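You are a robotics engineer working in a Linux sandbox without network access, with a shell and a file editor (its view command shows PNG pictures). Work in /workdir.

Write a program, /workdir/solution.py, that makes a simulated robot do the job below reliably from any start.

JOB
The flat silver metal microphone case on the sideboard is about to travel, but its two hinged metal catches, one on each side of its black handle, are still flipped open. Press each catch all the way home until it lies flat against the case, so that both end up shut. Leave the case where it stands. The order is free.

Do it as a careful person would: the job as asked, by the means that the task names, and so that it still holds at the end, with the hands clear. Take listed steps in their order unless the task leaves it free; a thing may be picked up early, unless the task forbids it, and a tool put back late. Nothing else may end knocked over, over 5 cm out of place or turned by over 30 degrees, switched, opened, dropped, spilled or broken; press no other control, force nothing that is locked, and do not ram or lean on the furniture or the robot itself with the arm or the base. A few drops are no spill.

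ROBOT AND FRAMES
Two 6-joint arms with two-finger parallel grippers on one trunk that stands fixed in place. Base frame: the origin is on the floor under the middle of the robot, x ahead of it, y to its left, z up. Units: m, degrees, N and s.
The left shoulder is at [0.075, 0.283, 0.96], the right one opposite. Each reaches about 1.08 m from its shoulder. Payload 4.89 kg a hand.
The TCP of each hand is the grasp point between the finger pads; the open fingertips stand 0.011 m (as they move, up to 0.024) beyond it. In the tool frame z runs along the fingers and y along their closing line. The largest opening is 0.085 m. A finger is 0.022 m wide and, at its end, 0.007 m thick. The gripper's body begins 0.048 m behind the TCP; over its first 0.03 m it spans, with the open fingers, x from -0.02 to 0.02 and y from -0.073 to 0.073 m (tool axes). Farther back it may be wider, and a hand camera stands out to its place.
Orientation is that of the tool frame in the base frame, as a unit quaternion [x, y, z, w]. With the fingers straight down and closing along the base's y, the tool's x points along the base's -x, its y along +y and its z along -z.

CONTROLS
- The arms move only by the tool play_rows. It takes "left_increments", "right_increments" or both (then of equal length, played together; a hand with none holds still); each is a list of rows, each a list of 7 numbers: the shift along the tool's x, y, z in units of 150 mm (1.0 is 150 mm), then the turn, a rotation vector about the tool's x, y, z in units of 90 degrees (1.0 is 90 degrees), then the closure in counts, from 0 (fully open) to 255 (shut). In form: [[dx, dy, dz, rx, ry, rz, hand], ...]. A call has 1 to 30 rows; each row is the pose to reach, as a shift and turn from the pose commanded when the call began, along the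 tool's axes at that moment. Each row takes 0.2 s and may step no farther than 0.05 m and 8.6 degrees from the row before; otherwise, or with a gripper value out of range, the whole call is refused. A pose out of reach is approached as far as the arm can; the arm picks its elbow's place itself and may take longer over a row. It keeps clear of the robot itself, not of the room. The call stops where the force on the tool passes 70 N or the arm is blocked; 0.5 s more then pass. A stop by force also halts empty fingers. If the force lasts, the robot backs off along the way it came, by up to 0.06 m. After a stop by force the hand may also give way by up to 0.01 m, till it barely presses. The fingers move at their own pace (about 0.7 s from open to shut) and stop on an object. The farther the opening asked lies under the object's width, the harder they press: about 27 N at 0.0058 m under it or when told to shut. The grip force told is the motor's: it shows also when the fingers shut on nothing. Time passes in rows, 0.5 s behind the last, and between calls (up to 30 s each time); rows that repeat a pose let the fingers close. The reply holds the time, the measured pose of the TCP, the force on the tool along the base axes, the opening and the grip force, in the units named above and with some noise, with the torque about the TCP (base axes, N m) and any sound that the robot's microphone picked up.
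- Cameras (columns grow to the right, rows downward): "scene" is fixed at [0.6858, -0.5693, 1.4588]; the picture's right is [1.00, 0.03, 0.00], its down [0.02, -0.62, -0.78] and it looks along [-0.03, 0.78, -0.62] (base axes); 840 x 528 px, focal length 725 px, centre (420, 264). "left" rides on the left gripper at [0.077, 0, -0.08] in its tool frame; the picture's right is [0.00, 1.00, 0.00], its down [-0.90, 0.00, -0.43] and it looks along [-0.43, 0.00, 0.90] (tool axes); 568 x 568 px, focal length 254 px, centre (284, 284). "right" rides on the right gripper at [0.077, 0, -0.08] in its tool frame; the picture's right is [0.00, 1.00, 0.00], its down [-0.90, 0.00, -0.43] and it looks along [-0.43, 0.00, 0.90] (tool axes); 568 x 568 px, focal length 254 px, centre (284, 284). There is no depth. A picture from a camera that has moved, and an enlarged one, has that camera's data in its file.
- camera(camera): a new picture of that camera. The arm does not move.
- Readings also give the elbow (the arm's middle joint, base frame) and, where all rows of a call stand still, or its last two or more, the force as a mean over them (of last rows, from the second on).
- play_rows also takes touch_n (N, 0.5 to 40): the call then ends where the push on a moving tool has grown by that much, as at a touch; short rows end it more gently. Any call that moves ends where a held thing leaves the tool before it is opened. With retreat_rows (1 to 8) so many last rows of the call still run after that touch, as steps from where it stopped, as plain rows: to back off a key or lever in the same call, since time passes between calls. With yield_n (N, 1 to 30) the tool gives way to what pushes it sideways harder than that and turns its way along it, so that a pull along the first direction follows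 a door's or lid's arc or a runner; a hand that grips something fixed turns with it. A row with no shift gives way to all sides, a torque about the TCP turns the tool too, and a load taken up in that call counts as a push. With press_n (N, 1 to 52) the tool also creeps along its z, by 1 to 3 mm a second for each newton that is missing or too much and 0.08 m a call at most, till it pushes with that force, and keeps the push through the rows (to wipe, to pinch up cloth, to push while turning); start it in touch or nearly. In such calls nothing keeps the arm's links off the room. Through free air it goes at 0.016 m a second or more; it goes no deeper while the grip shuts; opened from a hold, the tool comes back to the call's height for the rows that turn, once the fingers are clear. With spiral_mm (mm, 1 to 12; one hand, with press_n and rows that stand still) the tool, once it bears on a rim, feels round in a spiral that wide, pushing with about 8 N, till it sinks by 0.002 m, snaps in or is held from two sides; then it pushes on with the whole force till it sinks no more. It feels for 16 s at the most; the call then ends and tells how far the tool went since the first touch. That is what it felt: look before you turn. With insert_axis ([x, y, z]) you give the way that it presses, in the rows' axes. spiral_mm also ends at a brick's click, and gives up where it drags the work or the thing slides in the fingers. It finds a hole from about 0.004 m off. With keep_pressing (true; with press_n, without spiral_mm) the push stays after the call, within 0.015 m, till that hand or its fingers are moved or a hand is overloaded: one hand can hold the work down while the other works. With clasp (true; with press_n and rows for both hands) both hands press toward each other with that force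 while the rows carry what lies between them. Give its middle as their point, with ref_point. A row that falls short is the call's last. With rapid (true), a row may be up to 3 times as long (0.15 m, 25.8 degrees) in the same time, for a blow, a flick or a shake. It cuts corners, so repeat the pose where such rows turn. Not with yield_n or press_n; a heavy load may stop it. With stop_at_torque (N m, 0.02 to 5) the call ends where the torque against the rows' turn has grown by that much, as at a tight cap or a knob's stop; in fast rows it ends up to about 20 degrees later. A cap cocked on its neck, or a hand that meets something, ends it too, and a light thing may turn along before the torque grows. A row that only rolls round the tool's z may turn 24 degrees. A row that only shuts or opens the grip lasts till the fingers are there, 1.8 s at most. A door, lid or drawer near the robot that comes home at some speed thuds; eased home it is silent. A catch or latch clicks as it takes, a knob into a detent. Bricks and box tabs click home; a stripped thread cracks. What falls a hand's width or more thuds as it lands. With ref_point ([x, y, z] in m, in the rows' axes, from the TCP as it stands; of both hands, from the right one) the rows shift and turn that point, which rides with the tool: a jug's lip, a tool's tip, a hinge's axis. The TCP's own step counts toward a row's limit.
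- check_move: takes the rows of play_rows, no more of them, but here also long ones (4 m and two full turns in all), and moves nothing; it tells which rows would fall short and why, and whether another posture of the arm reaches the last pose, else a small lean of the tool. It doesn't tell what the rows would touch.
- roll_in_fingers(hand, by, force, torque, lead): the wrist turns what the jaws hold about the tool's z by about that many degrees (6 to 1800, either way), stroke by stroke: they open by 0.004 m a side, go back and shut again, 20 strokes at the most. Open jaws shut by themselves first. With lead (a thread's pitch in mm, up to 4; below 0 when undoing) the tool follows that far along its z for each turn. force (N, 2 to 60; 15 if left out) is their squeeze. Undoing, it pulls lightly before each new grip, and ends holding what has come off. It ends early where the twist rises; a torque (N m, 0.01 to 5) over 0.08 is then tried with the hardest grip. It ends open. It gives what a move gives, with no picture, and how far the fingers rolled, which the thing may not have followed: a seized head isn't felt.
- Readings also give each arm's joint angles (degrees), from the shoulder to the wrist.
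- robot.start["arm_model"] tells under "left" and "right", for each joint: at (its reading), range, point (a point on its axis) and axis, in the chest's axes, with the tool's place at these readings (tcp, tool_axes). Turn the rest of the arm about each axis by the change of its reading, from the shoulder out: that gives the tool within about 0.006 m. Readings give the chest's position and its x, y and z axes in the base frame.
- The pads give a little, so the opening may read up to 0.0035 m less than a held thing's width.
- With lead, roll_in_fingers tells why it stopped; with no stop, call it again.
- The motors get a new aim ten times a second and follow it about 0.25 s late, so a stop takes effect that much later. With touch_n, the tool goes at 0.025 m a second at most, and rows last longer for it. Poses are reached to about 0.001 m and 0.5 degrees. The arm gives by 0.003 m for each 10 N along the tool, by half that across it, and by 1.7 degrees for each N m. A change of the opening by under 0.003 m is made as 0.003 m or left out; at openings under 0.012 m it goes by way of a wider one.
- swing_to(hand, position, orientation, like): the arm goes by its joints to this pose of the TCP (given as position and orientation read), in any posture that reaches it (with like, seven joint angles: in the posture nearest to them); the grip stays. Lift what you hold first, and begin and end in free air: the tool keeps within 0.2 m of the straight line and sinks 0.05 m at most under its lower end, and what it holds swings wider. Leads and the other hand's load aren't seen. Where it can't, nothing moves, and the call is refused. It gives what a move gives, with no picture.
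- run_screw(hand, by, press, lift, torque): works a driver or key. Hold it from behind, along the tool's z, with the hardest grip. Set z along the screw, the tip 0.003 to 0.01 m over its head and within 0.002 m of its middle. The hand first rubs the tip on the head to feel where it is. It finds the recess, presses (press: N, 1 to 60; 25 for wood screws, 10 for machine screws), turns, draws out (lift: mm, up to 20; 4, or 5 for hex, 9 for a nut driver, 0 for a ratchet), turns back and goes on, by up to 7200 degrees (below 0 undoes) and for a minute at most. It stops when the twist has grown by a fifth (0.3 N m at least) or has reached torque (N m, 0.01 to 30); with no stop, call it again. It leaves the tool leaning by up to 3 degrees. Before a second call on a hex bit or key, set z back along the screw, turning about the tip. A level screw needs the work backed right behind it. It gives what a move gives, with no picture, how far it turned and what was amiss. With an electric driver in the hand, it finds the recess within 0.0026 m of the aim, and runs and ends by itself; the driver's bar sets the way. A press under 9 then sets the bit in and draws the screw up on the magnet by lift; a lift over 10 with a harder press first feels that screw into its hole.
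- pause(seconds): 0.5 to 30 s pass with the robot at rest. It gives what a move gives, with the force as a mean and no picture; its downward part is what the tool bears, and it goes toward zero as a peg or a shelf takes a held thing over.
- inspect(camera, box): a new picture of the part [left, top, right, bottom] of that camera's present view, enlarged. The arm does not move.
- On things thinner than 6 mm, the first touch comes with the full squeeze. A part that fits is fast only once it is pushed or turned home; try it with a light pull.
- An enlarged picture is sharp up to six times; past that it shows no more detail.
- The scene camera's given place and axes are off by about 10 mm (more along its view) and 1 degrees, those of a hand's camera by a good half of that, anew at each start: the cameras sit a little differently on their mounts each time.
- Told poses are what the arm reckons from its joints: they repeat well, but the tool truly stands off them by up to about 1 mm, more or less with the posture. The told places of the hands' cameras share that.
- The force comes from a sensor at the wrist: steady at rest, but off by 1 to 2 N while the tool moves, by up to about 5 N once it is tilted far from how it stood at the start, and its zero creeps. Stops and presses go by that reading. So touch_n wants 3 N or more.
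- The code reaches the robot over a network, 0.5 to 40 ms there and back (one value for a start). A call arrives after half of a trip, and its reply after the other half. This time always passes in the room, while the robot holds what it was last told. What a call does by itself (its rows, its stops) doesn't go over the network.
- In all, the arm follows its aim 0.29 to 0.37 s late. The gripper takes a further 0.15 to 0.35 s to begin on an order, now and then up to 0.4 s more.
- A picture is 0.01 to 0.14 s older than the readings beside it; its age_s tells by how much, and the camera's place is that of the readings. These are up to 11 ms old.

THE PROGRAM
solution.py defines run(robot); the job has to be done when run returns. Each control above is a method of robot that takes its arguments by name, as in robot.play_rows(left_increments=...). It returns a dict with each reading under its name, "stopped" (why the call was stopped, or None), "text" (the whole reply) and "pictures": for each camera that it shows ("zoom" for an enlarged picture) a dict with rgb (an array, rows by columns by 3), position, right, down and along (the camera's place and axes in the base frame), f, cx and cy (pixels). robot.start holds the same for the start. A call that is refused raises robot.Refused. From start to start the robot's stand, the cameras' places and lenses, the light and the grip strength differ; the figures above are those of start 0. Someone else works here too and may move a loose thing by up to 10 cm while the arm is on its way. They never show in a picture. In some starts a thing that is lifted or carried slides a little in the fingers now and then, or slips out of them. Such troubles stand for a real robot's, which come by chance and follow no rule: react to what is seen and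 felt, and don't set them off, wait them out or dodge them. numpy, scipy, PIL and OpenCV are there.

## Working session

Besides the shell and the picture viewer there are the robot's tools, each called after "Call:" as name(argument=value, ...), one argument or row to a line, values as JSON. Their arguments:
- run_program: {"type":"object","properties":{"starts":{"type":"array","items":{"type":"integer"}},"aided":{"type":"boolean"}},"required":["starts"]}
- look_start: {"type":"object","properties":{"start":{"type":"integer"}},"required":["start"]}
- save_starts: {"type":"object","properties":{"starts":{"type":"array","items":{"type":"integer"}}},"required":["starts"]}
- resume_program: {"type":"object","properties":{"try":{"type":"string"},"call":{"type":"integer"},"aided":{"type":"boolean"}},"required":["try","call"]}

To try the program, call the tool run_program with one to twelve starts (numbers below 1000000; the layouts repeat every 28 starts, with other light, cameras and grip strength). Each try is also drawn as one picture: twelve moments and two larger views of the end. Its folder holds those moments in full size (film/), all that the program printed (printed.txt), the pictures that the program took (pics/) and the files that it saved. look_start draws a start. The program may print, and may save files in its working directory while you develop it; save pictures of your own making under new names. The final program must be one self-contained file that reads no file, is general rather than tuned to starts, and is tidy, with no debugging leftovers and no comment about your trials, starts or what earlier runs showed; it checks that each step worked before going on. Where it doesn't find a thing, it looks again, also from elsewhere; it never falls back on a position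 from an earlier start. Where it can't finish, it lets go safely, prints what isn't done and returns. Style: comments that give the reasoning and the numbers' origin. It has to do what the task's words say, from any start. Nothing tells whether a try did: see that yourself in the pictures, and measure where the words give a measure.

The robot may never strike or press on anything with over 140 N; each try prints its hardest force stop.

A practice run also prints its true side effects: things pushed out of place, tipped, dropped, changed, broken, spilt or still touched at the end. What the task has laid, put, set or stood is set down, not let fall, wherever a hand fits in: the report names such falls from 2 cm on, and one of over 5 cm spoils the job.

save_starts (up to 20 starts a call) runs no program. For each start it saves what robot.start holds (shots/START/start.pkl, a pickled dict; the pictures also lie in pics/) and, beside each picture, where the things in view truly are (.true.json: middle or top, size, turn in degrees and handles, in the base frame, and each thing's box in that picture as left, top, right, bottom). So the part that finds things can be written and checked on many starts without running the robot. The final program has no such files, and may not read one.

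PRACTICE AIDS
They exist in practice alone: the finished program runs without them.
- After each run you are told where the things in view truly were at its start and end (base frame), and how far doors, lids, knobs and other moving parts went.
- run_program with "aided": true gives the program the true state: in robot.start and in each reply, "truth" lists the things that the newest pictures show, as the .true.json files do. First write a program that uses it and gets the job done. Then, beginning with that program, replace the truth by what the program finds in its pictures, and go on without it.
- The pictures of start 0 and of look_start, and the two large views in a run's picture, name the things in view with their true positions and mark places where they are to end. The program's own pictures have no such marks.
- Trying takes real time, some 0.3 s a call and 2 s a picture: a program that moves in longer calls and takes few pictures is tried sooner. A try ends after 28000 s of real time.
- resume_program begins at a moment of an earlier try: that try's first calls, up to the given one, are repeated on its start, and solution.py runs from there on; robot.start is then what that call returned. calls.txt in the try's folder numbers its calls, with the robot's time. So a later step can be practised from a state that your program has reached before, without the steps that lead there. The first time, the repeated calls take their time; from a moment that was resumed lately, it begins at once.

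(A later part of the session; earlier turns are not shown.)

Call:
run_program(
  starts=[8,9,10,11,13,14,15,16,17,18,19,20],
  aided=true,
)

```text
start 8: the program ran to its end; ended at 41 s after 24 calls; force stops 0; side effects: none; picture: runs/009_start8/film.png
truly, at the start (base frame, m): microphone case left catch middle [0.722, 0.124, 0.85], turned to 70.0 degrees (shut 0.0, open 70.0); microphone case right catch middle [0.723, -0.104, 0.851], turned to 70.0 degrees (shut 0.0, open 70.0); paint brush middle [0.708, 0.269, 0.812], turned -86.0 degrees; marker pen middle [0.715, -0.3, 0.809], turned -86.0 degrees; pen middle [0.75, -0.3, 0.805], turned -95.0 degrees; headphone cord middle [0.761, -0.215, 0.803]; microphone case lid middle [0.872, -0.01, 0.9], turned to -0.0 degrees (shut 0.0, open 100.0); headphone plug middle [0.875, -0.29, 0.806], turned 180.0 degrees; dusting cloth middle [0.858, 0.288, 0.801], its own corners [[0.753, 0.386, 0.801], [0.758, 0.189, 0.801], [0.956, 0.193, 0.801], [0.952, 0.39, 0.802]], 100% lying open
truly, at the end (base frame, m): microphone case left catch middle [0.722, 0.124, 0.85], turned to 70.0 degrees (shut 0.0, open 70.0); microphone case right catch middle [0.723, -0.104, 0.851], turned to 70.0 degrees (shut 0.0, open 70.0)
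truly, parts that move: microphone case left catch turns from 0 (shut) to 70 (open) degrees: 70 at the start, 70 to 70 on the way, 70 at the end; microphone case right catch turns from 0 (shut) to 70 (open) degrees: 70 at the start, 70 to 70 on the way, 70 at the end; microphone case lid turns from 0 (shut) to 100 (open) degrees: -0 at the start, -0 to -0 on the way, -0 at the end; top sideboard drawer slides from 0 (shut) to 308 (open) mm: 0 at the start, 0 to 0 on the way, 0 at the end; spray bottle trigger turns from 0 (shut) to 20 (open) degrees: -0 at the start, -0 to -0 on the way, -0 at the end
right True [ 0.00410952 -0.00120286 -0.00029343] [43.4, -0.9, 0.0, 124.6, 164.6, 121.7, 31.4] [0.05, -0.42, 1.3851]
left True [0.00735428 0.00517688 0.00899766] [30.3, -12.8, 0.0, 135.6, 168.4, 112.9, 20.5] [-0.025, 0.461, 1.3739]
right True [ 0.00410952 -0.00120286 -0.00029343] [-26.8, -47.2, 0.0, 141.9, 136.4, 59.4, -30.1] [-0.215, -0.2729, 1.249]
left True [0.00735428 0.00517688 0.00899766] [-42.5, -51.0, 0.0, 140.8, 122.6, 49.7, -45.2] [-0.1791, 0.1921, 1.227]
left left [20.4, 23.8, 0.0, 116.2, 188.0, 105.6, 13.5] [0.2179, 0.3541, 1.3491]
left right [40.2, 38.7, 0.0, 88.2, 169.0, 119.6, 28.6] [0.2591, 0.243, 1.292]
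right left [41.5, 40.2, 0.0, 85.5, 167.5, 120.5, 29.7] [0.261, -0.233, 1.2839]
right right [22.4, 24.7, 0.0, 114.6, 187.2, 107.0, 14.9] [0.2219, -0.3461, 1.3461]

start 9: the program ran to its end; ended at 40 s after 24 calls; force stops 0; side effects: none; picture: runs/009_start9/film.png
truly, at the start (base frame, m): microphone case left catch middle [0.672, 0.124, 0.85], turned to 70.0 degrees (shut 0.0, open 70.0); microphone case right catch middle [0.673, -0.104, 0.851], turned to 70.0 degrees (shut 0.0, open 70.0); paint brush middle [0.658, 0.269, 0.812], turned -86.0 degrees; dusting cloth middle [0.808, 0.288, 0.801], its own corners [[0.703, 0.386, 0.801], [0.708, 0.189, 0.801], [0.906, 0.193, 0.801], [0.902, 0.39, 0.802]], 100% lying open; tumbler middle [0.795, 0.5, 0.846], turned -90.0 degrees; spray bottle trigger middle [0.943, 0.404, 1.025], turned to -0.0 degrees (shut 0.0, open 20.0); headphone cord middle [0.711, -0.215, 0.803]; marker pen middle [0.665, -0.3, 0.809], turned -86.0 degrees; spray bottle middle [0.955, 0.37, 0.935], turned -70.0 degrees; pen middle [0.7, -0.3, 0.805], turned -95.0 degrees; lid middle [0.935, 0.52, 1.01], turned -90.0 degrees; microphone case lid middle [0.822, -0.01, 0.9], turned to -0.0 degrees (shut 0.0, open 100.0); water bottle middle [0.935, 0.52, 0.906], turned -90.0 degrees; sponge middle [0.955, 0.23, 0.816]; microphone case middle [0.803, -0.011, 0.839], turned -90.0 degrees; headphone plug middle [0.825, -0.29, 0.806], turned 180.0 degrees
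truly, at the end (base frame, m): microphone case left catch middle [0.672, 0.124, 0.85], turned to 70.0 degrees (shut 0.0, open 70.0); microphone case right catch middle [0.673, -0.104, 0.851], turned to 70.0 degrees (shut 0.0, open 70.0); marker pen middle [0.665, -0.3, 0.809], turned -86.0 degrees; headphones middle [0.745, -0.65, 0.837], turned -78.0 degrees
truly, parts that move: microphone case left catch turns from 0 (shut) to 70 (open) degrees: 70 at the start, 70 to 70 on the way, 70 at the end; microphone case right catch turns from 0 (shut) to 70 (open) degrees: 70 at the start, 70 to 70 on the way, 70 at the end; spray bottle trigger turns from 0 (shut) to 20 (open) degrees: -0 at the start, -0 to -0 on the way, -0 at the end; microphone case lid turns from 0 (shut) to 100 (open) degrees: -0 at the start, -0 to -0 on the way, -0 at the end; top sideboard drawer slides from 0 (shut) to 308 (open) mm: 0 at the start, 0 to 0 on the way, 0 at the end
right True [-0.00139667 -0.00126273  0.00751049] [43.4, -0.8, 0.0, 124.6, 164.7, 121.6, 31.3] [0.0508, -0.4189, 1.385]
left True [-0.00548881  0.00129926 -0.01045449] [30.4, -12.8, 0.0, 135.5, 168.3, 113.0, 20.7] [-0.0248, 0.4619, 1.3741]
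right True [-0.00139667 -0.00126273  0.00751049] [-26.6, -46.9, 0.0, 141.9, 136.8, 59.6, -29.6] [-0.215, -0.275, 1.2501]
left True [-0.00548881  0.00129926 -0.01045449] [-42.8, -51.2, 0.0, 140.7, 122.1, 49.5, -45.5] [-0.178, 0.19, 1.2268]
left left [22.6, 19.6, 0.0, 122.9, 190.3, 107.1, 15.1] [0.189, 0.3589, 1.3601]
left right [43.2, 35.2, 0.0, 94.4, 170.5, 121.6, 31.2] [0.234, 0.2469, 1.307]
right left [44.4, 36.8, 0.0, 91.5, 169.0, 122.5, 32.0] [0.2369, -0.2371, 1.3]
right right [24.7, 20.8, 0.0, 121.2, 189.5, 108.6, 16.3] [0.194, -0.351, 1.3571]

start 10: the program ran to its end; ended at 41 s after 24 calls; force stops 0; side effects: none; picture: runs/009_start10/film.png
truly, at the start (base frame, m): microphone case left catch middle [0.722, 0.074, 0.85], turned to 70.0 degrees (shut 0.0, open 70.0); microphone case right catch middle [0.723, -0.154, 0.851], turned to 70.0 degrees (shut 0.0, open 70.0); paint brush middle [0.708, 0.219, 0.812], turned -86.0 degrees; dusting cloth middle [0.858, 0.238, 0.801], its own corners [[0.753, 0.336, 0.801], [0.758, 0.139, 0.801], [0.956, 0.143, 0.801], [0.952, 0.34, 0.802]], 100% lying open; marker pen middle [0.715, -0.35, 0.809], turned -86.0 degrees; headphone cord middle [0.761, -0.265, 0.803]; spray bottle trigger middle [0.993, 0.354, 1.025], turned to -0.0 degrees (shut 0.0, open 20.0); microphone case lid middle [0.872, -0.06, 0.9], turned to -0.0 degrees (shut 0.0, open 100.0); pen middle [0.75, -0.35, 0.805], turned -95.0 degrees; tumbler middle [0.845, 0.45, 0.846], turned -90.0 degrees
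truly, at the end (base frame, m): microphone case left catch middle [0.722, 0.074, 0.85], turned to 70.0 degrees (shut 0.0, open 70.0); microphone case right catch middle [0.723, -0.154, 0.851], turned to 70.0 degrees (shut 0.0, open 70.0)
truly, parts that move: microphone case left catch turns from 0 (shut) to 70 (open) degrees: 70 at the start, 70 to 70 on the way, 70 at the end; microphone case right catch turns from 0 (shut) to 70 (open) degrees: 70 at the start, 70 to 70 on the way, 70 at the end; spray bottle trigger turns from 0 (shut) to 20 (open) degrees: -0 at the start, -0 to -0 on the way, -0 at the end; microphone case lid turns from 0 (shut) to 100 (open) degrees: -0 at the start, -0 to -0 on the way, -0 at the end; top sideboard drawer slides from 0 (shut) to 308 (open) mm: 0 at the start, 0 to 0 on the way, 0 at the end
right True [-7.75914348e-03  8.90419665e-05  1.26528397e-02] [43.4, -0.7, 0.0, 124.5, 164.5, 121.8, 31.2] [0.051, -0.4189, 1.385]
left True [ 0.00317998 -0.00408415 -0.00627282] [30.2, -12.9, 0.0, 135.7, 168.4, 112.5, 20.5] [-0.0262, 0.462, 1.3741]
right True [-7.75914348e-03  8.90419665e-05  1.26528397e-02] [-26.6, -46.8, 0.0, 141.8, 136.6, 59.5, -29.7] [-0.2139, -0.2751, 1.2511]
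left True [ 0.00317998 -0.00408415 -0.00627282] [-42.4, -50.9, 0.0, 140.7, 122.6, 50.0, -45.3] [-0.1792, 0.192, 1.2281]
left left [25.7, 26.5, 0.0, 111.2, 184.4, 109.6, 17.2] [0.228, 0.3321, 1.34]
left right [43.4, 43.0, 0.0, 80.1, 164.1, 121.8, 31.1] [0.2658, 0.216, 1.2711]
right left [38.0, 36.3, 0.0, 93.0, 172.6, 118.1, 26.8] [0.254, -0.259, 1.3019]
right right [16.8, 22.2, 0.0, 119.1, 190.2, 102.7, 11.1] [0.2122, -0.3671, 1.3529]

start 11: the program ran to its end; ended at 41 s after 24 calls; force stops 0; side effects: none; picture: runs/009_start11/film.png
truly, at the start (base frame, m): microphone case left catch middle [0.722, 0.124, 0.85], turned to 70.0 degrees (shut 0.0, open 70.0); microphone case right catch middle [0.723, -0.104, 0.851], turned to 70.0 degrees (shut 0.0, open 70.0); marker pen middle [0.715, -0.3, 0.809], turned -86.0 degrees; paint brush middle [0.708, 0.269, 0.812], turned -86.0 degrees; pen middle [0.75, -0.3, 0.805], turned -95.0 degrees; headphone cord middle [0.761, -0.215, 0.803]; dusting cloth middle [0.858, 0.288, 0.801], its own corners [[0.753, 0.386, 0.801], [0.758, 0.189, 0.801], [0.956, 0.193, 0.801], [0.952, 0.39, 0.802]], 100% lying open; tumbler middle [0.845, 0.5, 0.846], turned -90.0 degrees; headphone plug middle [0.875, -0.29, 0.806], turned 180.0 degrees; microphone case lid middle [0.872, -0.01, 0.9], turned to -0.0 degrees (shut 0.0, open 100.0); spray bottle trigger middle [0.993, 0.404, 1.025], turned to -0.0 degrees (shut 0.0, open 20.0)
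truly, at the end (base frame, m): microphone case left catch middle [0.722, 0.124, 0.85], turned to 70.0 degrees (shut 0.0, open 70.0); microphone case right catch middle [0.723, -0.104, 0.851], turned to 70.0 degrees (shut 0.0, open 70.0)
truly, parts that move: microphone case left catch turns from 0 (shut) to 70 (open) degrees: 70 at the start, 70 to 70 on the way, 70 at the end; microphone case right catch turns from 0 (shut) to 70 (open) degrees: 70 at the start, 70 to 70 on the way, 70 at the end; microphone case lid turns from 0 (shut) to 100 (open) degrees: -0 at the start, -0 to -0 on the way, -0 at the end; spray bottle trigger turns from 0 (shut) to 20 (open) degrees: -0 at the start, -0 to -0 on the way, -0 at the end; top sideboard drawer slides from 0 (shut) to 308 (open) mm: 0 at the start, 0 to 0 on the way, 0 at the end
right True [ 0.00091022 -0.00314019  0.00434921] [43.4, -0.8, 0.0, 124.3, 164.2, 121.7, 31.5] [0.0511, -0.4189, 1.385]
left True [ 0.00313688 -0.00027828  0.00399771] [30.3, -12.8, 0.0, 135.7, 168.6, 112.8, 20.9] [-0.0249, 0.4619, 1.3741]
right True [ 0.00091022 -0.00314019  0.00434921] [-26.0, -46.6, 0.0, 141.8, 137.3, 60.2, -29.2] [-0.2139, -0.2779, 1.2521]
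left True [ 0.00313688 -0.00027828  0.00399771] [-42.7, -51.3, 0.0, 140.9, 122.0, 49.7, -45.6] [-0.1791, 0.1899, 1.226]
left left [20.4, 23.7, 0.0, 116.4, 188.0, 105.3, 13.5] [0.2178, 0.3539, 1.3489]
left right [40.2, 38.6, 0.0, 88.3, 169.1, 119.5, 28.6] [0.2581, 0.2431, 1.2921]
right left [41.5, 40.3, 0.0, 85.3, 167.4, 120.6, 29.5] [0.2618, -0.2328, 1.284]
right right [22.4, 24.8, 0.0, 114.5, 187.1, 107.1, 14.8] [0.2219, -0.345, 1.3459]

start 13: the program ran to its end; ended at 41 s after 24 calls; force stops 0; side effects: none; picture: runs/009_start13/film.png
truly, at the start (base frame, m): microphone case left catch middle [0.722, 0.124, 0.85], turned to 70.0 degrees (shut 0.0, open 70.0); microphone case right catch middle [0.723, -0.104, 0.851], turned to 70.0 degrees (shut 0.0, open 70.0); paint brush middle [0.708, 0.269, 0.812], turned -86.0 degrees; dusting cloth middle [0.858, 0.288, 0.801], its own corners [[0.753, 0.386, 0.801], [0.758, 0.189, 0.801], [0.956, 0.193, 0.801], [0.952, 0.39, 0.802]], 100% lying open; marker pen middle [0.715, -0.3, 0.809], turned -86.0 degrees; spray bottle trigger middle [0.993, 0.404, 1.025], turned to -0.0 degrees (shut 0.0, open 20.0); headphone cord middle [0.761, -0.215, 0.803]; pen middle [0.75, -0.3, 0.805], turned -95.0 degrees; tumbler middle [0.845, 0.5, 0.846], turned -90.0 degrees; microphone case lid middle [0.872, -0.01, 0.9], turned to -0.0 degrees (shut 0.0, open 100.0); spray bottle middle [1.005, 0.37, 0.935], turned -70.0 degrees; lid middle [0.985, 0.52, 1.01], turned -90.0 degrees; microphone case middle [0.853, -0.011, 0.839], turned -90.0 degrees; sponge middle [1.005, 0.23, 0.816]
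truly, at the end (base frame, m): microphone case left catch middle [0.722, 0.124, 0.85], turned to 70.0 degrees (shut 0.0, open 70.0); microphone case right catch middle [0.723, -0.104, 0.851], turned to 70.0 degrees (shut 0.0, open 70.0)
truly, parts that move: microphone case left catch turns from 0 (shut) to 70 (open) degrees: 70 at the start, 70 to 70 on the way, 70 at the end; microphone case right catch turns from 0 (shut) to 70 (open) degrees: 70 at the start, 70 to 70 on the way, 70 at the end; spray bottle trigger turns from 0 (shut) to 20 (open) degrees: -0 at the start, -0 to -0 on the way, -0 at the end; microphone case lid turns from 0 (shut) to 100 (open) degrees: -0 at the start, -0 to -0 on the way, -0 at the end; top sideboard drawer slides from 0 (shut) to 308 (open) mm: 0 at the start, 0 to 0 on the way, 0 at the end
right True [-0.00233345  0.00126574 -0.00564902] [43.6, -0.6, 0.0, 124.3, 164.4, 121.8, 31.5] [0.0521, -0.418, 1.385]
left True [-0.00195618 -0.00384642  0.00135222] [30.7, -12.5, 0.0, 135.5, 168.7, 113.1, 21.0] [-0.0229, 0.4609, 1.375]
right True [-0.00233345  0.00126574 -0.00564902] [-26.5, -47.2, 0.0, 142.0, 136.3, 59.5, -29.6] [-0.216, -0.275, 1.2489]
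left True [-0.00195618 -0.00384642  0.00135222] [-42.3, -51.2, 0.0, 141.0, 122.8, 49.8, -44.6] [-0.1808, 0.192, 1.2261]
left left [20.7, 23.8, 0.0, 116.1, 188.0, 105.8, 13.8] [0.2178, 0.3529, 1.3491]
left right [40.4, 38.9, 0.0, 87.9, 169.0, 119.8, 28.8] [0.2589, 0.2419, 1.2909]
right left [41.6, 40.4, 0.0, 85.3, 167.5, 120.4, 29.7] [0.2609, -0.232, 1.2842]
right right [22.6, 24.8, 0.0, 114.5, 187.1, 106.9, 15.0] [0.2222, -0.3449, 1.3461]

start 14: the program ran to its end; ended at 41 s after 24 calls; force stops 0; side effects: none; picture: runs/009_start14/film.png
truly, at the start (base frame, m): microphone case left catch middle [0.722, 0.074, 0.85], turned to 70.0 degrees (shut 0.0, open 70.0); microphone case right catch middle [0.723, -0.154, 0.851], turned to 70.0 degrees (shut 0.0, open 70.0); paint brush middle [0.708, 0.219, 0.812], turned -86.0 degrees; marker pen middle [0.715, -0.35, 0.809], turned -86.0 degrees; headphone cord middle [0.761, -0.265, 0.803]; pen middle [0.75, -0.35, 0.805], turned -95.0 degrees; microphone case lid middle [0.872, -0.06, 0.9], turned to -0.0 degrees (shut 0.0, open 100.0); microphone case middle [0.853, -0.061, 0.839], turned -90.0 degrees; dusting cloth middle [0.858, 0.238, 0.801], its own corners [[0.753, 0.336, 0.801], [0.758, 0.139, 0.801], [0.956, 0.143, 0.801], [0.952, 0.34, 0.802]], 100% lying open; headphone plug middle [0.875, -0.34, 0.806], turned 180.0 degrees
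truly, at the end (base frame, m): microphone case left catch middle [0.722, 0.074, 0.85], turned to 70.0 degrees (shut 0.0, open 70.0); microphone case right catch middle [0.723, -0.154, 0.851], turned to 70.0 degrees (shut 0.0, open 70.0)
truly, parts that move: microphone case left catch turns from 0 (shut) to 70 (open) degrees: 70 at the start, 70 to 70 on the way, 70 at the end; microphone case right catch turns from 0 (shut) to 70 (open) degrees: 70 at the start, 70 to 70 on the way, 70 at the end; microphone case lid turns from 0 (shut) to 100 (open) degrees: -0 at the start, -0 to -0 on the way, -0 at the end; top sideboard drawer slides from 0 (shut) to 308 (open) mm: 0 at the start, 0 to 0 on the way, 0 at the end; spray bottle trigger turns from 0 (shut) to 20 (open) degrees: -0 at the start, -0 to -0 on the way, -0 at the end
right True [-0.00358363 -0.00734988  0.00675955] [43.5, -0.6, 0.0, 124.4, 164.4, 122.0, 31.4] [0.0519, -0.4183, 1.385]
left True [ 0.00147127 -0.00125477  0.00489649] [30.2, -12.9, 0.0, 135.7, 168.8, 112.6, 20.6] [-0.0249, 0.462, 1.374]
right True [-0.00358363 -0.00734988  0.00675955] [-26.5, -47.1, 0.0, 142.2, 137.1, 59.7, -29.5] [-0.2149, -0.2751, 1.249]
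left True [ 0.00147127 -0.00125477  0.00489649] [-42.8, -51.3, 0.0, 140.8, 122.2, 49.5, -45.5] [-0.179, 0.19, 1.226]
left left [25.6, 26.4, 0.0, 111.2, 184.6, 109.2, 17.3] [0.228, 0.332, 1.3411]
left right [43.3, 42.9, 0.0, 80.0, 163.7, 121.6, 31.5] [0.2659, 0.2171, 1.272]
right left [38.0, 36.4, 0.0, 93.2, 173.0, 118.0, 26.4] [0.2541, -0.259, 1.302]
right right [16.7, 22.3, 0.0, 119.3, 190.6, 102.5, 10.7] [0.212, -0.367, 1.353]

start 15: the program ran to its end; ended at 41 s after 24 calls; force stops 0; side effects: none; picture: runs/009_start15/film.png
truly, at the start (base frame, m): microphone case left catch middle [0.722, 0.124, 0.85], turned to 70.0 degrees (shut 0.0, open 70.0); microphone case right catch middle [0.723, -0.104, 0.851], turned to 70.0 degrees (shut 0.0, open 70.0); marker pen middle [0.715, -0.3, 0.809], turned -86.0 degrees; headphone cord middle [0.761, -0.215, 0.803]; pen middle [0.75, -0.3, 0.805], turned -95.0 degrees; paint brush middle [0.708, 0.269, 0.812], turned -86.0 degrees; microphone case lid middle [0.872, -0.01, 0.9], turned to -0.0 degrees (shut 0.0, open 100.0); headphone plug middle [0.875, -0.29, 0.806], turned 180.0 degrees; microphone case middle [0.853, -0.011, 0.839], turned -90.0 degrees; dusting cloth middle [0.858, 0.288, 0.801], its own corners [[0.753, 0.386, 0.801], [0.758, 0.189, 0.801], [0.956, 0.193, 0.801], [0.952, 0.39, 0.802]], 100% lying open; tumbler middle [0.845, 0.5, 0.846], turned -90.0 degrees
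truly, at the end (base frame, m): microphone case left catch middle [0.722, 0.124, 0.85], turned to 70.0 degrees (shut 0.0, open 70.0); microphone case right catch middle [0.723, -0.104, 0.851], turned to 70.0 degrees (shut 0.0, open 70.0)
truly, parts that move: microphone case left catch turns from 0 (shut) to 70 (open) degrees: 70 at the start, 70 to 70 on the way, 70 at the end; microphone case right catch turns from 0 (shut) to 70 (open) degrees: 70 at the start, 70 to 70 on the way, 70 at the end; microphone case lid turns from 0 (shut) to 100 (open) degrees: -0 at the start, -0 to -0 on the way, -0 at the end; top sideboard drawer slides from 0 (shut) to 308 (open) mm: 0 at the start, 0 to 0 on the way, 0 at the end; spray bottle trigger turns from 0 (shut) to 20 (open) degrees: -0 at the start, -0 to -0 on the way, -0 at the end
right True [-0.00389022 -0.0028016  -0.00361932] [43.3, -0.8, 0.0, 124.5, 164.7, 121.8, 31.0] [0.0508, -0.4193, 1.385]
left True [-0.00360139 -0.00204243 -0.00088008] [30.2, -13.0, 0.0, 135.8, 168.7, 112.6, 20.6] [-0.026, 0.4619, 1.3741]
right True [-0.00389022 -0.0028016  -0.00361932] [-26.5, -46.7, 0.0, 141.8, 136.8, 59.7, -29.9] [-0.2138, -0.2761, 1.251]
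left True [-0.00360139 -0.00204243 -0.00088008] [-42.8, -51.2, 0.0, 140.8, 122.2, 49.6, -45.6] [-0.1782, 0.1898, 1.2259]
left left [20.4, 23.7, 0.0, 116.4, 188.2, 105.4, 13.3] [0.218, 0.3539, 1.349]
left right [40.2, 38.7, 0.0, 88.4, 169.3, 119.6, 28.4] [0.258, 0.243, 1.292]
right left [41.4, 40.3, 0.0, 85.4, 167.4, 120.5, 29.6] [0.2611, -0.2331, 1.284]
right right [22.3, 24.8, 0.0, 114.5, 187.2, 106.9, 14.8] [0.222, -0.3458, 1.346]

start 16: the program ran to its end; ended at 41 s after 24 calls; force stops 0; side effects: none; picture: runs/009_start16/film.png
truly, at the start (base frame, m): microphone case left catch middle [0.722, 0.074, 0.85], turned to 70.0 degrees (shut 0.0, open 70.0); microphone case right catch middle [0.723, -0.154, 0.851], turned to 70.0 degrees (shut 0.0, open 70.0); paint brush middle [0.708, 0.219, 0.812], turned -86.0 degrees; marker pen middle [0.715, -0.35, 0.809], turned -86.0 degrees; headphone cord middle [0.761, -0.265, 0.803]; pen middle [0.75, -0.35, 0.805], turned -95.0 degrees; tumbler middle [0.845, 0.45, 0.846], turned -90.0 degrees; dusting cloth middle [0.858, 0.238, 0.801], its own corners [[0.753, 0.336, 0.801], [0.758, 0.139, 0.801], [0.956, 0.143, 0.801], [0.952, 0.34, 0.802]], 100% lying open; headphone plug middle [0.875, -0.34, 0.806], turned 180.0 degrees; microphone case lid middle [0.872, -0.06, 0.9], turned to -0.0 degrees (shut 0.0, open 100.0); microphone case middle [0.853, -0.061, 0.839], turned -90.0 degrees; spray bottle middle [1.005, 0.32, 0.935], turned -70.0 degrees; water bottle middle [0.985, 0.47, 0.906], turned -90.0 degrees; guitar pick middle [1.003, -0.352, 0.801], turned 64.0 degrees; guitar pick middle [1.013, -0.306, 0.801], turned -80.0 degrees; notebook middle [0.96, -0.48, 0.806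], turned -86.0 degrees
truly, at the end (base frame, m): microphone case left catch middle [0.722, 0.074, 0.85], turned to 70.0 degrees (shut 0.0, open 70.0); microphone case right catch middle [0.723, -0.154, 0.851], turned to 70.0 degrees (shut 0.0, open 70.0)
truly, parts that move: microphone case left catch turns from 0 (shut) to 70 (open) degrees: 70 at the start, 70 to 70 on the way, 70 at the end; microphone case right catch turns from 0 (shut) to 70 (open) degrees: 70 at the start, 70 to 70 on the way, 70 at the end; microphone case lid turns from 0 (shut) to 100 (open) degrees: -0 at the start, -0 to -0 on the way, -0 at the end; top sideboard drawer slides from 0 (shut) to 308 (open) mm: 0 at the start, 0 to 0 on the way, 0 at the end; spray bottle trigger turns from 0 (shut) to 20 (open) degrees: -0 at the start, -0 to -0 on the way, -0 at the end
right True [ 0.00564551 -0.0031732   0.00348802] [43.6, -0.7, 0.0, 124.4, 164.3, 121.9, 31.5] [0.0509, -0.419, 1.385]
left True [-0.00201763  0.00231105  0.00627809] [30.4, -12.8, 0.0, 135.5, 168.5, 112.6, 20.6] [-0.0251, 0.4611, 1.374]
right True [ 0.00564551 -0.0031732   0.00348802] [-26.0, -47.0, 0.0, 142.0, 137.1, 60.2, -29.2] [-0.2161, -0.2771, 1.2499]
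left True [-0.00201763  0.00231105  0.00627809] [-42.0, -51.0, 0.0, 140.7, 122.8, 50.2, -44.7] [-0.1809, 0.1938, 1.2281]
left left [25.8, 26.6, 0.0, 111.0, 184.5, 109.7, 17.3] [0.228, 0.3311, 1.3401]
left right [43.5, 43.1, 0.0, 79.7, 163.4, 121.9, 31.5] [0.266, 0.215, 1.2701]
right left [38.1, 36.4, 0.0, 92.9, 172.4, 118.1, 26.8] [0.2539, -0.2589, 1.3019]
right right [16.9, 22.1, 0.0, 119.2, 190.0, 102.7, 11.1] [0.2109, -0.367, 1.3539]

start 17: the program ran to its end; ended at 41 s after 24 calls; force stops 0; side effects: none; picture: runs/009_start17/film.png
truly, at the start (base frame, m): microphone case left catch middle [0.722, 0.124, 0.85], turned to 70.0 degrees (shut 0.0, open 70.0); microphone case right catch middle [0.723, -0.104, 0.851], turned to 70.0 degrees (shut 0.0, open 70.0); paint brush middle [0.708, 0.269, 0.812], turned -86.0 degrees; marker pen middle [0.715, -0.3, 0.809], turned -86.0 degrees; pen middle [0.75, -0.3, 0.805], turned -95.0 degrees; headphone cord middle [0.761, -0.215, 0.803]; microphone case lid middle [0.872, -0.01, 0.9], turned to -0.0 degrees (shut 0.0, open 100.0); dusting cloth middle [0.858, 0.288, 0.801], its own corners [[0.753, 0.386, 0.801], [0.758, 0.189, 0.801], [0.956, 0.193, 0.801], [0.952, 0.39, 0.802]], 100% lying open
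truly, at the end (base frame, m): microphone case left catch middle [0.722, 0.124, 0.85], turned to 70.0 degrees (shut 0.0, open 70.0); microphone case right catch middle [0.723, -0.104, 0.851], turned to 70.0 degrees (shut 0.0, open 70.0)
truly, parts that move: microphone case left catch turns from 0 (shut) to 70 (open) degrees: 70 at the start, 70 to 70 on the way, 70 at the end; microphone case right catch turns from 0 (shut) to 70 (open) degrees: 70 at the start, 70 to 70 on the way, 70 at the end; microphone case lid turns from 0 (shut) to 100 (open) degrees: -0 at the start, -0 to -0 on the way, -0 at the end; top sideboard drawer slides from 0 (shut) to 308 (open) mm: 0 at the start, 0 to 0 on the way, 0 at the end; spray bottle trigger turns from 0 (shut) to 20 (open) degrees: -0 at the start, -0 to -0 on the way, -0 at the end
right True [-0.00503807  0.0041487  -0.00959592] [43.3, -0.8, 0.0, 124.4, 164.5, 121.5, 31.2] [0.051, -0.4189, 1.3848]
left True [ 0.00315996  0.00552656 -0.01084256] [30.6, -12.5, 0.0, 135.8, 169.0, 113.2, 20.7] [-0.023, 0.461, 1.3751]
right True [-0.00503807  0.0041487  -0.00959592] [-26.0, -46.7, 0.0, 141.8, 137.1, 60.1, -29.2] [-0.2149, -0.2781, 1.2521]
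left True [ 0.00315996  0.00552656 -0.01084256] [-42.4, -51.2, 0.0, 140.9, 122.5, 50.2, -45.0] [-0.1802, 0.191, 1.2261]
left left [20.4, 23.9, 0.0, 116.3, 188.3, 105.5, 13.5] [0.2191, 0.353, 1.349]
left right [40.2, 38.8, 0.0, 88.2, 169.2, 119.7, 28.6] [0.259, 0.2431, 1.2909]
right left [41.5, 40.4, 0.0, 85.1, 167.3, 120.5, 29.5] [0.2621, -0.232, 1.2841]
right right [22.5, 24.8, 0.0, 114.3, 186.9, 107.0, 14.8] [0.222, -0.345, 1.346]

start 18: the program ran to its end; ended at 41 s after 24 calls; force stops 0; side effects: none; picture: runs/009_start18/film.png
truly, at the start (base frame, m): microphone case left catch middle [0.722, 0.124, 0.85], turned to 70.0 degrees (shut 0.0, open 70.0); microphone case right catch middle [0.723, -0.104, 0.851], turned to 70.0 degrees (shut 0.0, open 70.0); marker pen middle [0.715, -0.3, 0.809], turned -86.0 degrees; pen middle [0.75, -0.3, 0.805], turned -95.0 degrees; headphone cord middle [0.761, -0.215, 0.803]; paint brush middle [0.708, 0.269, 0.812], turned -86.0 degrees; headphone plug middle [0.875, -0.29, 0.806], turned 180.0 degrees; dusting cloth middle [0.858, 0.288, 0.801], its own corners [[0.753, 0.386, 0.801], [0.758, 0.189, 0.801], [0.956, 0.193, 0.801], [0.952, 0.39, 0.802]], 100% lying open; microphone case lid middle [0.872, -0.01, 0.9], turned to -0.0 degrees (shut 0.0, open 100.0); microphone case middle [0.853, -0.011, 0.839], turned -90.0 degrees; tumbler middle [0.845, 0.5, 0.846], turned -90.0 degrees; spray bottle middle [1.005, 0.37, 0.935], turned -70.0 degrees; notebook middle [0.96, -0.43, 0.806], turned -86.0 degrees; guitar pick middle [1.003, -0.302, 0.801], turned 64.0 degrees; sponge middle [1.005, 0.23, 0.816]; guitar pick middle [1.013, -0.256, 0.801], turned -80.0 degrees
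truly, at the end (base frame, m): microphone case left catch middle [0.722, 0.124, 0.85], turned to 70.0 degrees (shut 0.0, open 70.0); microphone case right catch middle [0.723, -0.104, 0.851], turned to 70.0 degrees (shut 0.0, open 70.0)
truly, parts that move: microphone case left catch turns from 0 (shut) to 70 (open) degrees: 70 at the start, 70 to 70 on the way, 70 at the end; microphone case right catch turns from 0 (shut) to 70 (open) degrees: 70 at the start, 70 to 70 on the way, 70 at the end; microphone case lid turns from 0 (shut) to 100 (open) degrees: -0 at the start, -0 to -0 on the way, -0 at the end; top sideboard drawer slides from 0 (shut) to 308 (open) mm: 0 at the start, 0 to 0 on the way, 0 at the end; spray bottle trigger turns from 0 (shut) to 20 (open) degrees: -0 at the start, -0 to -0 on the way, -0 at the end
right True [ 4.78402365e-03 -6.56873441e-03 -6.06775519e-05] [43.7, -0.7, 0.0, 124.4, 164.4, 122.0, 31.6] [0.0519, -0.4178, 1.385]
left True [ 0.00140532 -0.0010746  -0.00611434] [30.6, -12.6, 0.0, 135.7, 168.9, 113.1, 20.7] [-0.0231, 0.461, 1.3749]
right True [ 4.78402365e-03 -6.56873441e-03 -6.06775519e-05] [-26.7, -47.3, 0.0, 142.2, 136.6, 59.2, -29.8] [-0.2159, -0.2729, 1.2481]
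left True [ 0.00140532 -0.0010746  -0.00611434] [-42.5, -51.2, 0.0, 140.8, 122.5, 49.7, -44.8] [-0.1798, 0.1911, 1.226]
left left [20.7, 23.9, 0.0, 116.3, 188.5, 105.9, 13.5] [0.2189, 0.3531, 1.3491]
left right [40.2, 38.8, 0.0, 88.1, 169.2, 119.5, 28.5] [0.259, 0.243, 1.2909]
right left [41.5, 40.3, 0.0, 85.3, 167.4, 120.4, 29.8] [0.2611, -0.232, 1.284]
right right [22.4, 24.8, 0.0, 114.6, 187.2, 106.8, 15.0] [0.2217, -0.3459, 1.3459]

start 19: the program ran to its end; ended at 40 s after 24 calls; force stops 0; side effects: none; picture: runs/009_start19/film.png
truly, at the start (base frame, m): microphone case left catch middle [0.722, 0.124, 0.85], turned to 70.0 degrees (shut 0.0, open 70.0); microphone case right catch middle [0.723, -0.104, 0.851], turned to 70.0 degrees (shut 0.0, open 70.0); paint brush middle [0.708, 0.269, 0.812], turned -86.0 degrees; marker pen middle [0.715, -0.3, 0.809], turned -86.0 degrees; headphone cord middle [0.761, -0.215, 0.803]; pen middle [0.75, -0.3, 0.805], turned -95.0 degrees; dusting cloth middle [0.858, 0.288, 0.801], its own corners [[0.753, 0.386, 0.801], [0.758, 0.189, 0.801], [0.956, 0.193, 0.801], [0.952, 0.39, 0.802]], 100% lying open; tumbler middle [0.845, 0.5, 0.846], turned -90.0 degrees; microphone case lid middle [0.872, -0.01, 0.9], turned to -0.0 degrees (shut 0.0, open 100.0); spray bottle trigger middle [0.993, 0.404, 1.025], turned to -0.0 degrees (shut 0.0, open 20.0); microphone case middle [0.853, -0.011, 0.839], turned -90.0 degrees; headphone plug middle [0.875, -0.29, 0.806], turned 180.0 degrees; lid middle [0.985, 0.52, 1.01], turned -90.0 degrees
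truly, at the end (base frame, m): microphone case left catch middle [0.722, 0.124, 0.85], turned to 70.0 degrees (shut 0.0, open 70.0); microphone case right catch middle [0.723, -0.104, 0.851], turned to 70.0 degrees (shut 0.0, open 70.0)
truly, parts that move: microphone case left catch turns from 0 (shut) to 70 (open) degrees: 70 at the start, 70 to 70 on the way, 70 at the end; microphone case right catch turns from 0 (shut) to 70 (open) degrees: 70 at the start, 70 to 70 on the way, 70 at the end; microphone case lid turns from 0 (shut) to 100 (open) degrees: -0 at the start, -0 to -0 on the way, -0 at the end; spray bottle trigger turns from 0 (shut) to 20 (open) degrees: -0 at the start, -0 to -0 on the way, -0 at the end; top sideboard drawer slides from 0 (shut) to 308 (open) mm: 0 at the start, 0 to 0 on the way, 0 at the end
right True [-0.00512017 -0.00230395  0.00344519] [43.5, -0.7, 0.0, 124.3, 164.7, 121.8, 31.5] [0.0521, -0.418, 1.3851]
left True [-0.00216914  0.00644145 -0.00293081] [30.7, -12.6, 0.0, 135.6, 168.6, 113.2, 21.0] [-0.0231, 0.4611, 1.3751]
right True [-0.00512017 -0.00230395  0.00344519] [-26.4, -46.8, 0.0, 141.9, 136.8, 59.4, -29.7] [-0.2151, -0.2759, 1.251]
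left True [-0.00216914  0.00644145 -0.00293081] [-42.6, -51.5, 0.0, 140.9, 122.4, 49.9, -45.2] [-0.1801, 0.19, 1.2242]
left left [20.6, 23.8, 0.0, 116.3, 188.3, 105.8, 13.6] [0.218, 0.353, 1.349]
left right [40.4, 38.8, 0.0, 88.1, 169.1, 119.9, 28.7] [0.2591, 0.2421, 1.2909]
right left [41.5, 40.4, 0.0, 85.1, 167.4, 120.5, 29.6] [0.262, -0.232, 1.2841]
right right [22.5, 24.8, 0.0, 114.4, 187.1, 107.0, 14.9] [0.222, -0.345, 1.3461]

start 20: the program ran to its end; ended at 41 s after 24 calls; force stops 0; side effects: none; picture: runs/009_start20/film.png
truly, at the start (base frame, m): microphone case left catch middle [0.722, 0.124, 0.85], turned to 70.0 degrees (shut 0.0, open 70.0); microphone case right catch middle [0.723, -0.104, 0.851], turned to 70.0 degrees (shut 0.0, open 70.0); paint brush middle [0.708, 0.269, 0.812], turned -86.0 degrees; marker pen middle [0.715, -0.3, 0.809], turned -86.0 degrees; pen middle [0.75, -0.3, 0.805], turned -95.0 degrees; headphone cord middle [0.761, -0.215, 0.803]; headphone plug middle [0.875, -0.29, 0.806], turned 180.0 degrees; dusting cloth middle [0.858, 0.288, 0.801], its own corners [[0.753, 0.386, 0.801], [0.758, 0.189, 0.801], [0.956, 0.193, 0.801], [0.952, 0.39, 0.802]], 100% lying open; microphone case lid middle [0.872, -0.01, 0.9], turned to -0.0 degrees (shut 0.0, open 100.0); tumbler middle [0.845, 0.5, 0.846], turned -90.0 degrees; notebook middle [0.96, -0.43, 0.806], turned -86.0 degrees; microphone case middle [0.853, -0.011, 0.839], turned -90.0 degrees; guitar pick middle [1.003, -0.302, 0.801], turned 64.0 degrees; guitar pick middle [1.013, -0.256, 0.801], turned -80.0 degrees; headphones middle [0.795, -0.65, 0.837], turned -78.0 degrees; spray bottle middle [1.005, 0.37, 0.935], turned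 -70.0 degrees
truly, at the end (base frame, m): microphone case left catch middle [0.722, 0.124, 0.85], turned to 70.0 degrees (shut 0.0, open 70.0); microphone case right catch middle [0.723, -0.104, 0.851], turned to 70.0 degrees (shut 0.0, open 70.0)
truly, parts that move: microphone case left catch turns from 0 (shut) to 70 (open) degrees: 70 at the start, 70 to 70 on the way, 70 at the end; microphone case right catch turns from 0 (shut) to 70 (open) degrees: 70 at the start, 70 to 70 on the way, 70 at the end; microphone case lid turns from 0 (shut) to 100 (open) degrees: -0 at the start, -0 to -0 on the way, -0 at the end; top sideboard drawer slides from 0 (shut) to 308 (open) mm: 0 at the start, 0 to 0 on the way, 0 at the end; spray bottle trigger turns from 0 (shut) to 20 (open) degrees: -0 at the start, -0 to -0 on the way, -0 at the end
right True [-0.00487625  0.00260609 -0.00344397] [43.4, -0.8, 0.0, 124.6, 164.9, 121.7, 31.3] [0.0509, -0.419, 1.385]
left True [ 0.00080928 -0.00569015  0.00650923] [30.3, -13.0, 0.0, 135.8, 168.8, 112.7, 20.4] [-0.026, 0.4619, 1.374]
right True [-0.00487625  0.00260609 -0.00344397] [-26.5, -46.8, 0.0, 141.9, 136.8, 59.5, -29.7] [-0.2142, -0.2752, 1.2511]
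left True [ 0.00080928 -0.00569015  0.00650923] [-43.3, -51.3, 0.0, 140.8, 121.5, 49.1, -46.0] [-0.177, 0.187, 1.2252]
left left [20.3, 23.6, 0.0, 116.4, 188.2, 105.2, 13.5] [0.2169, 0.3541, 1.349]
left right [40.2, 38.6, 0.0, 88.4, 169.3, 119.4, 28.5] [0.2581, 0.244, 1.292]
right left [41.4, 40.3, 0.0, 85.4, 167.4, 120.5, 29.7] [0.261, -0.2331, 1.2841]
right right [22.3, 24.7, 0.0, 114.5, 187.0, 106.9, 14.9] [0.222, -0.3461, 1.346]
```

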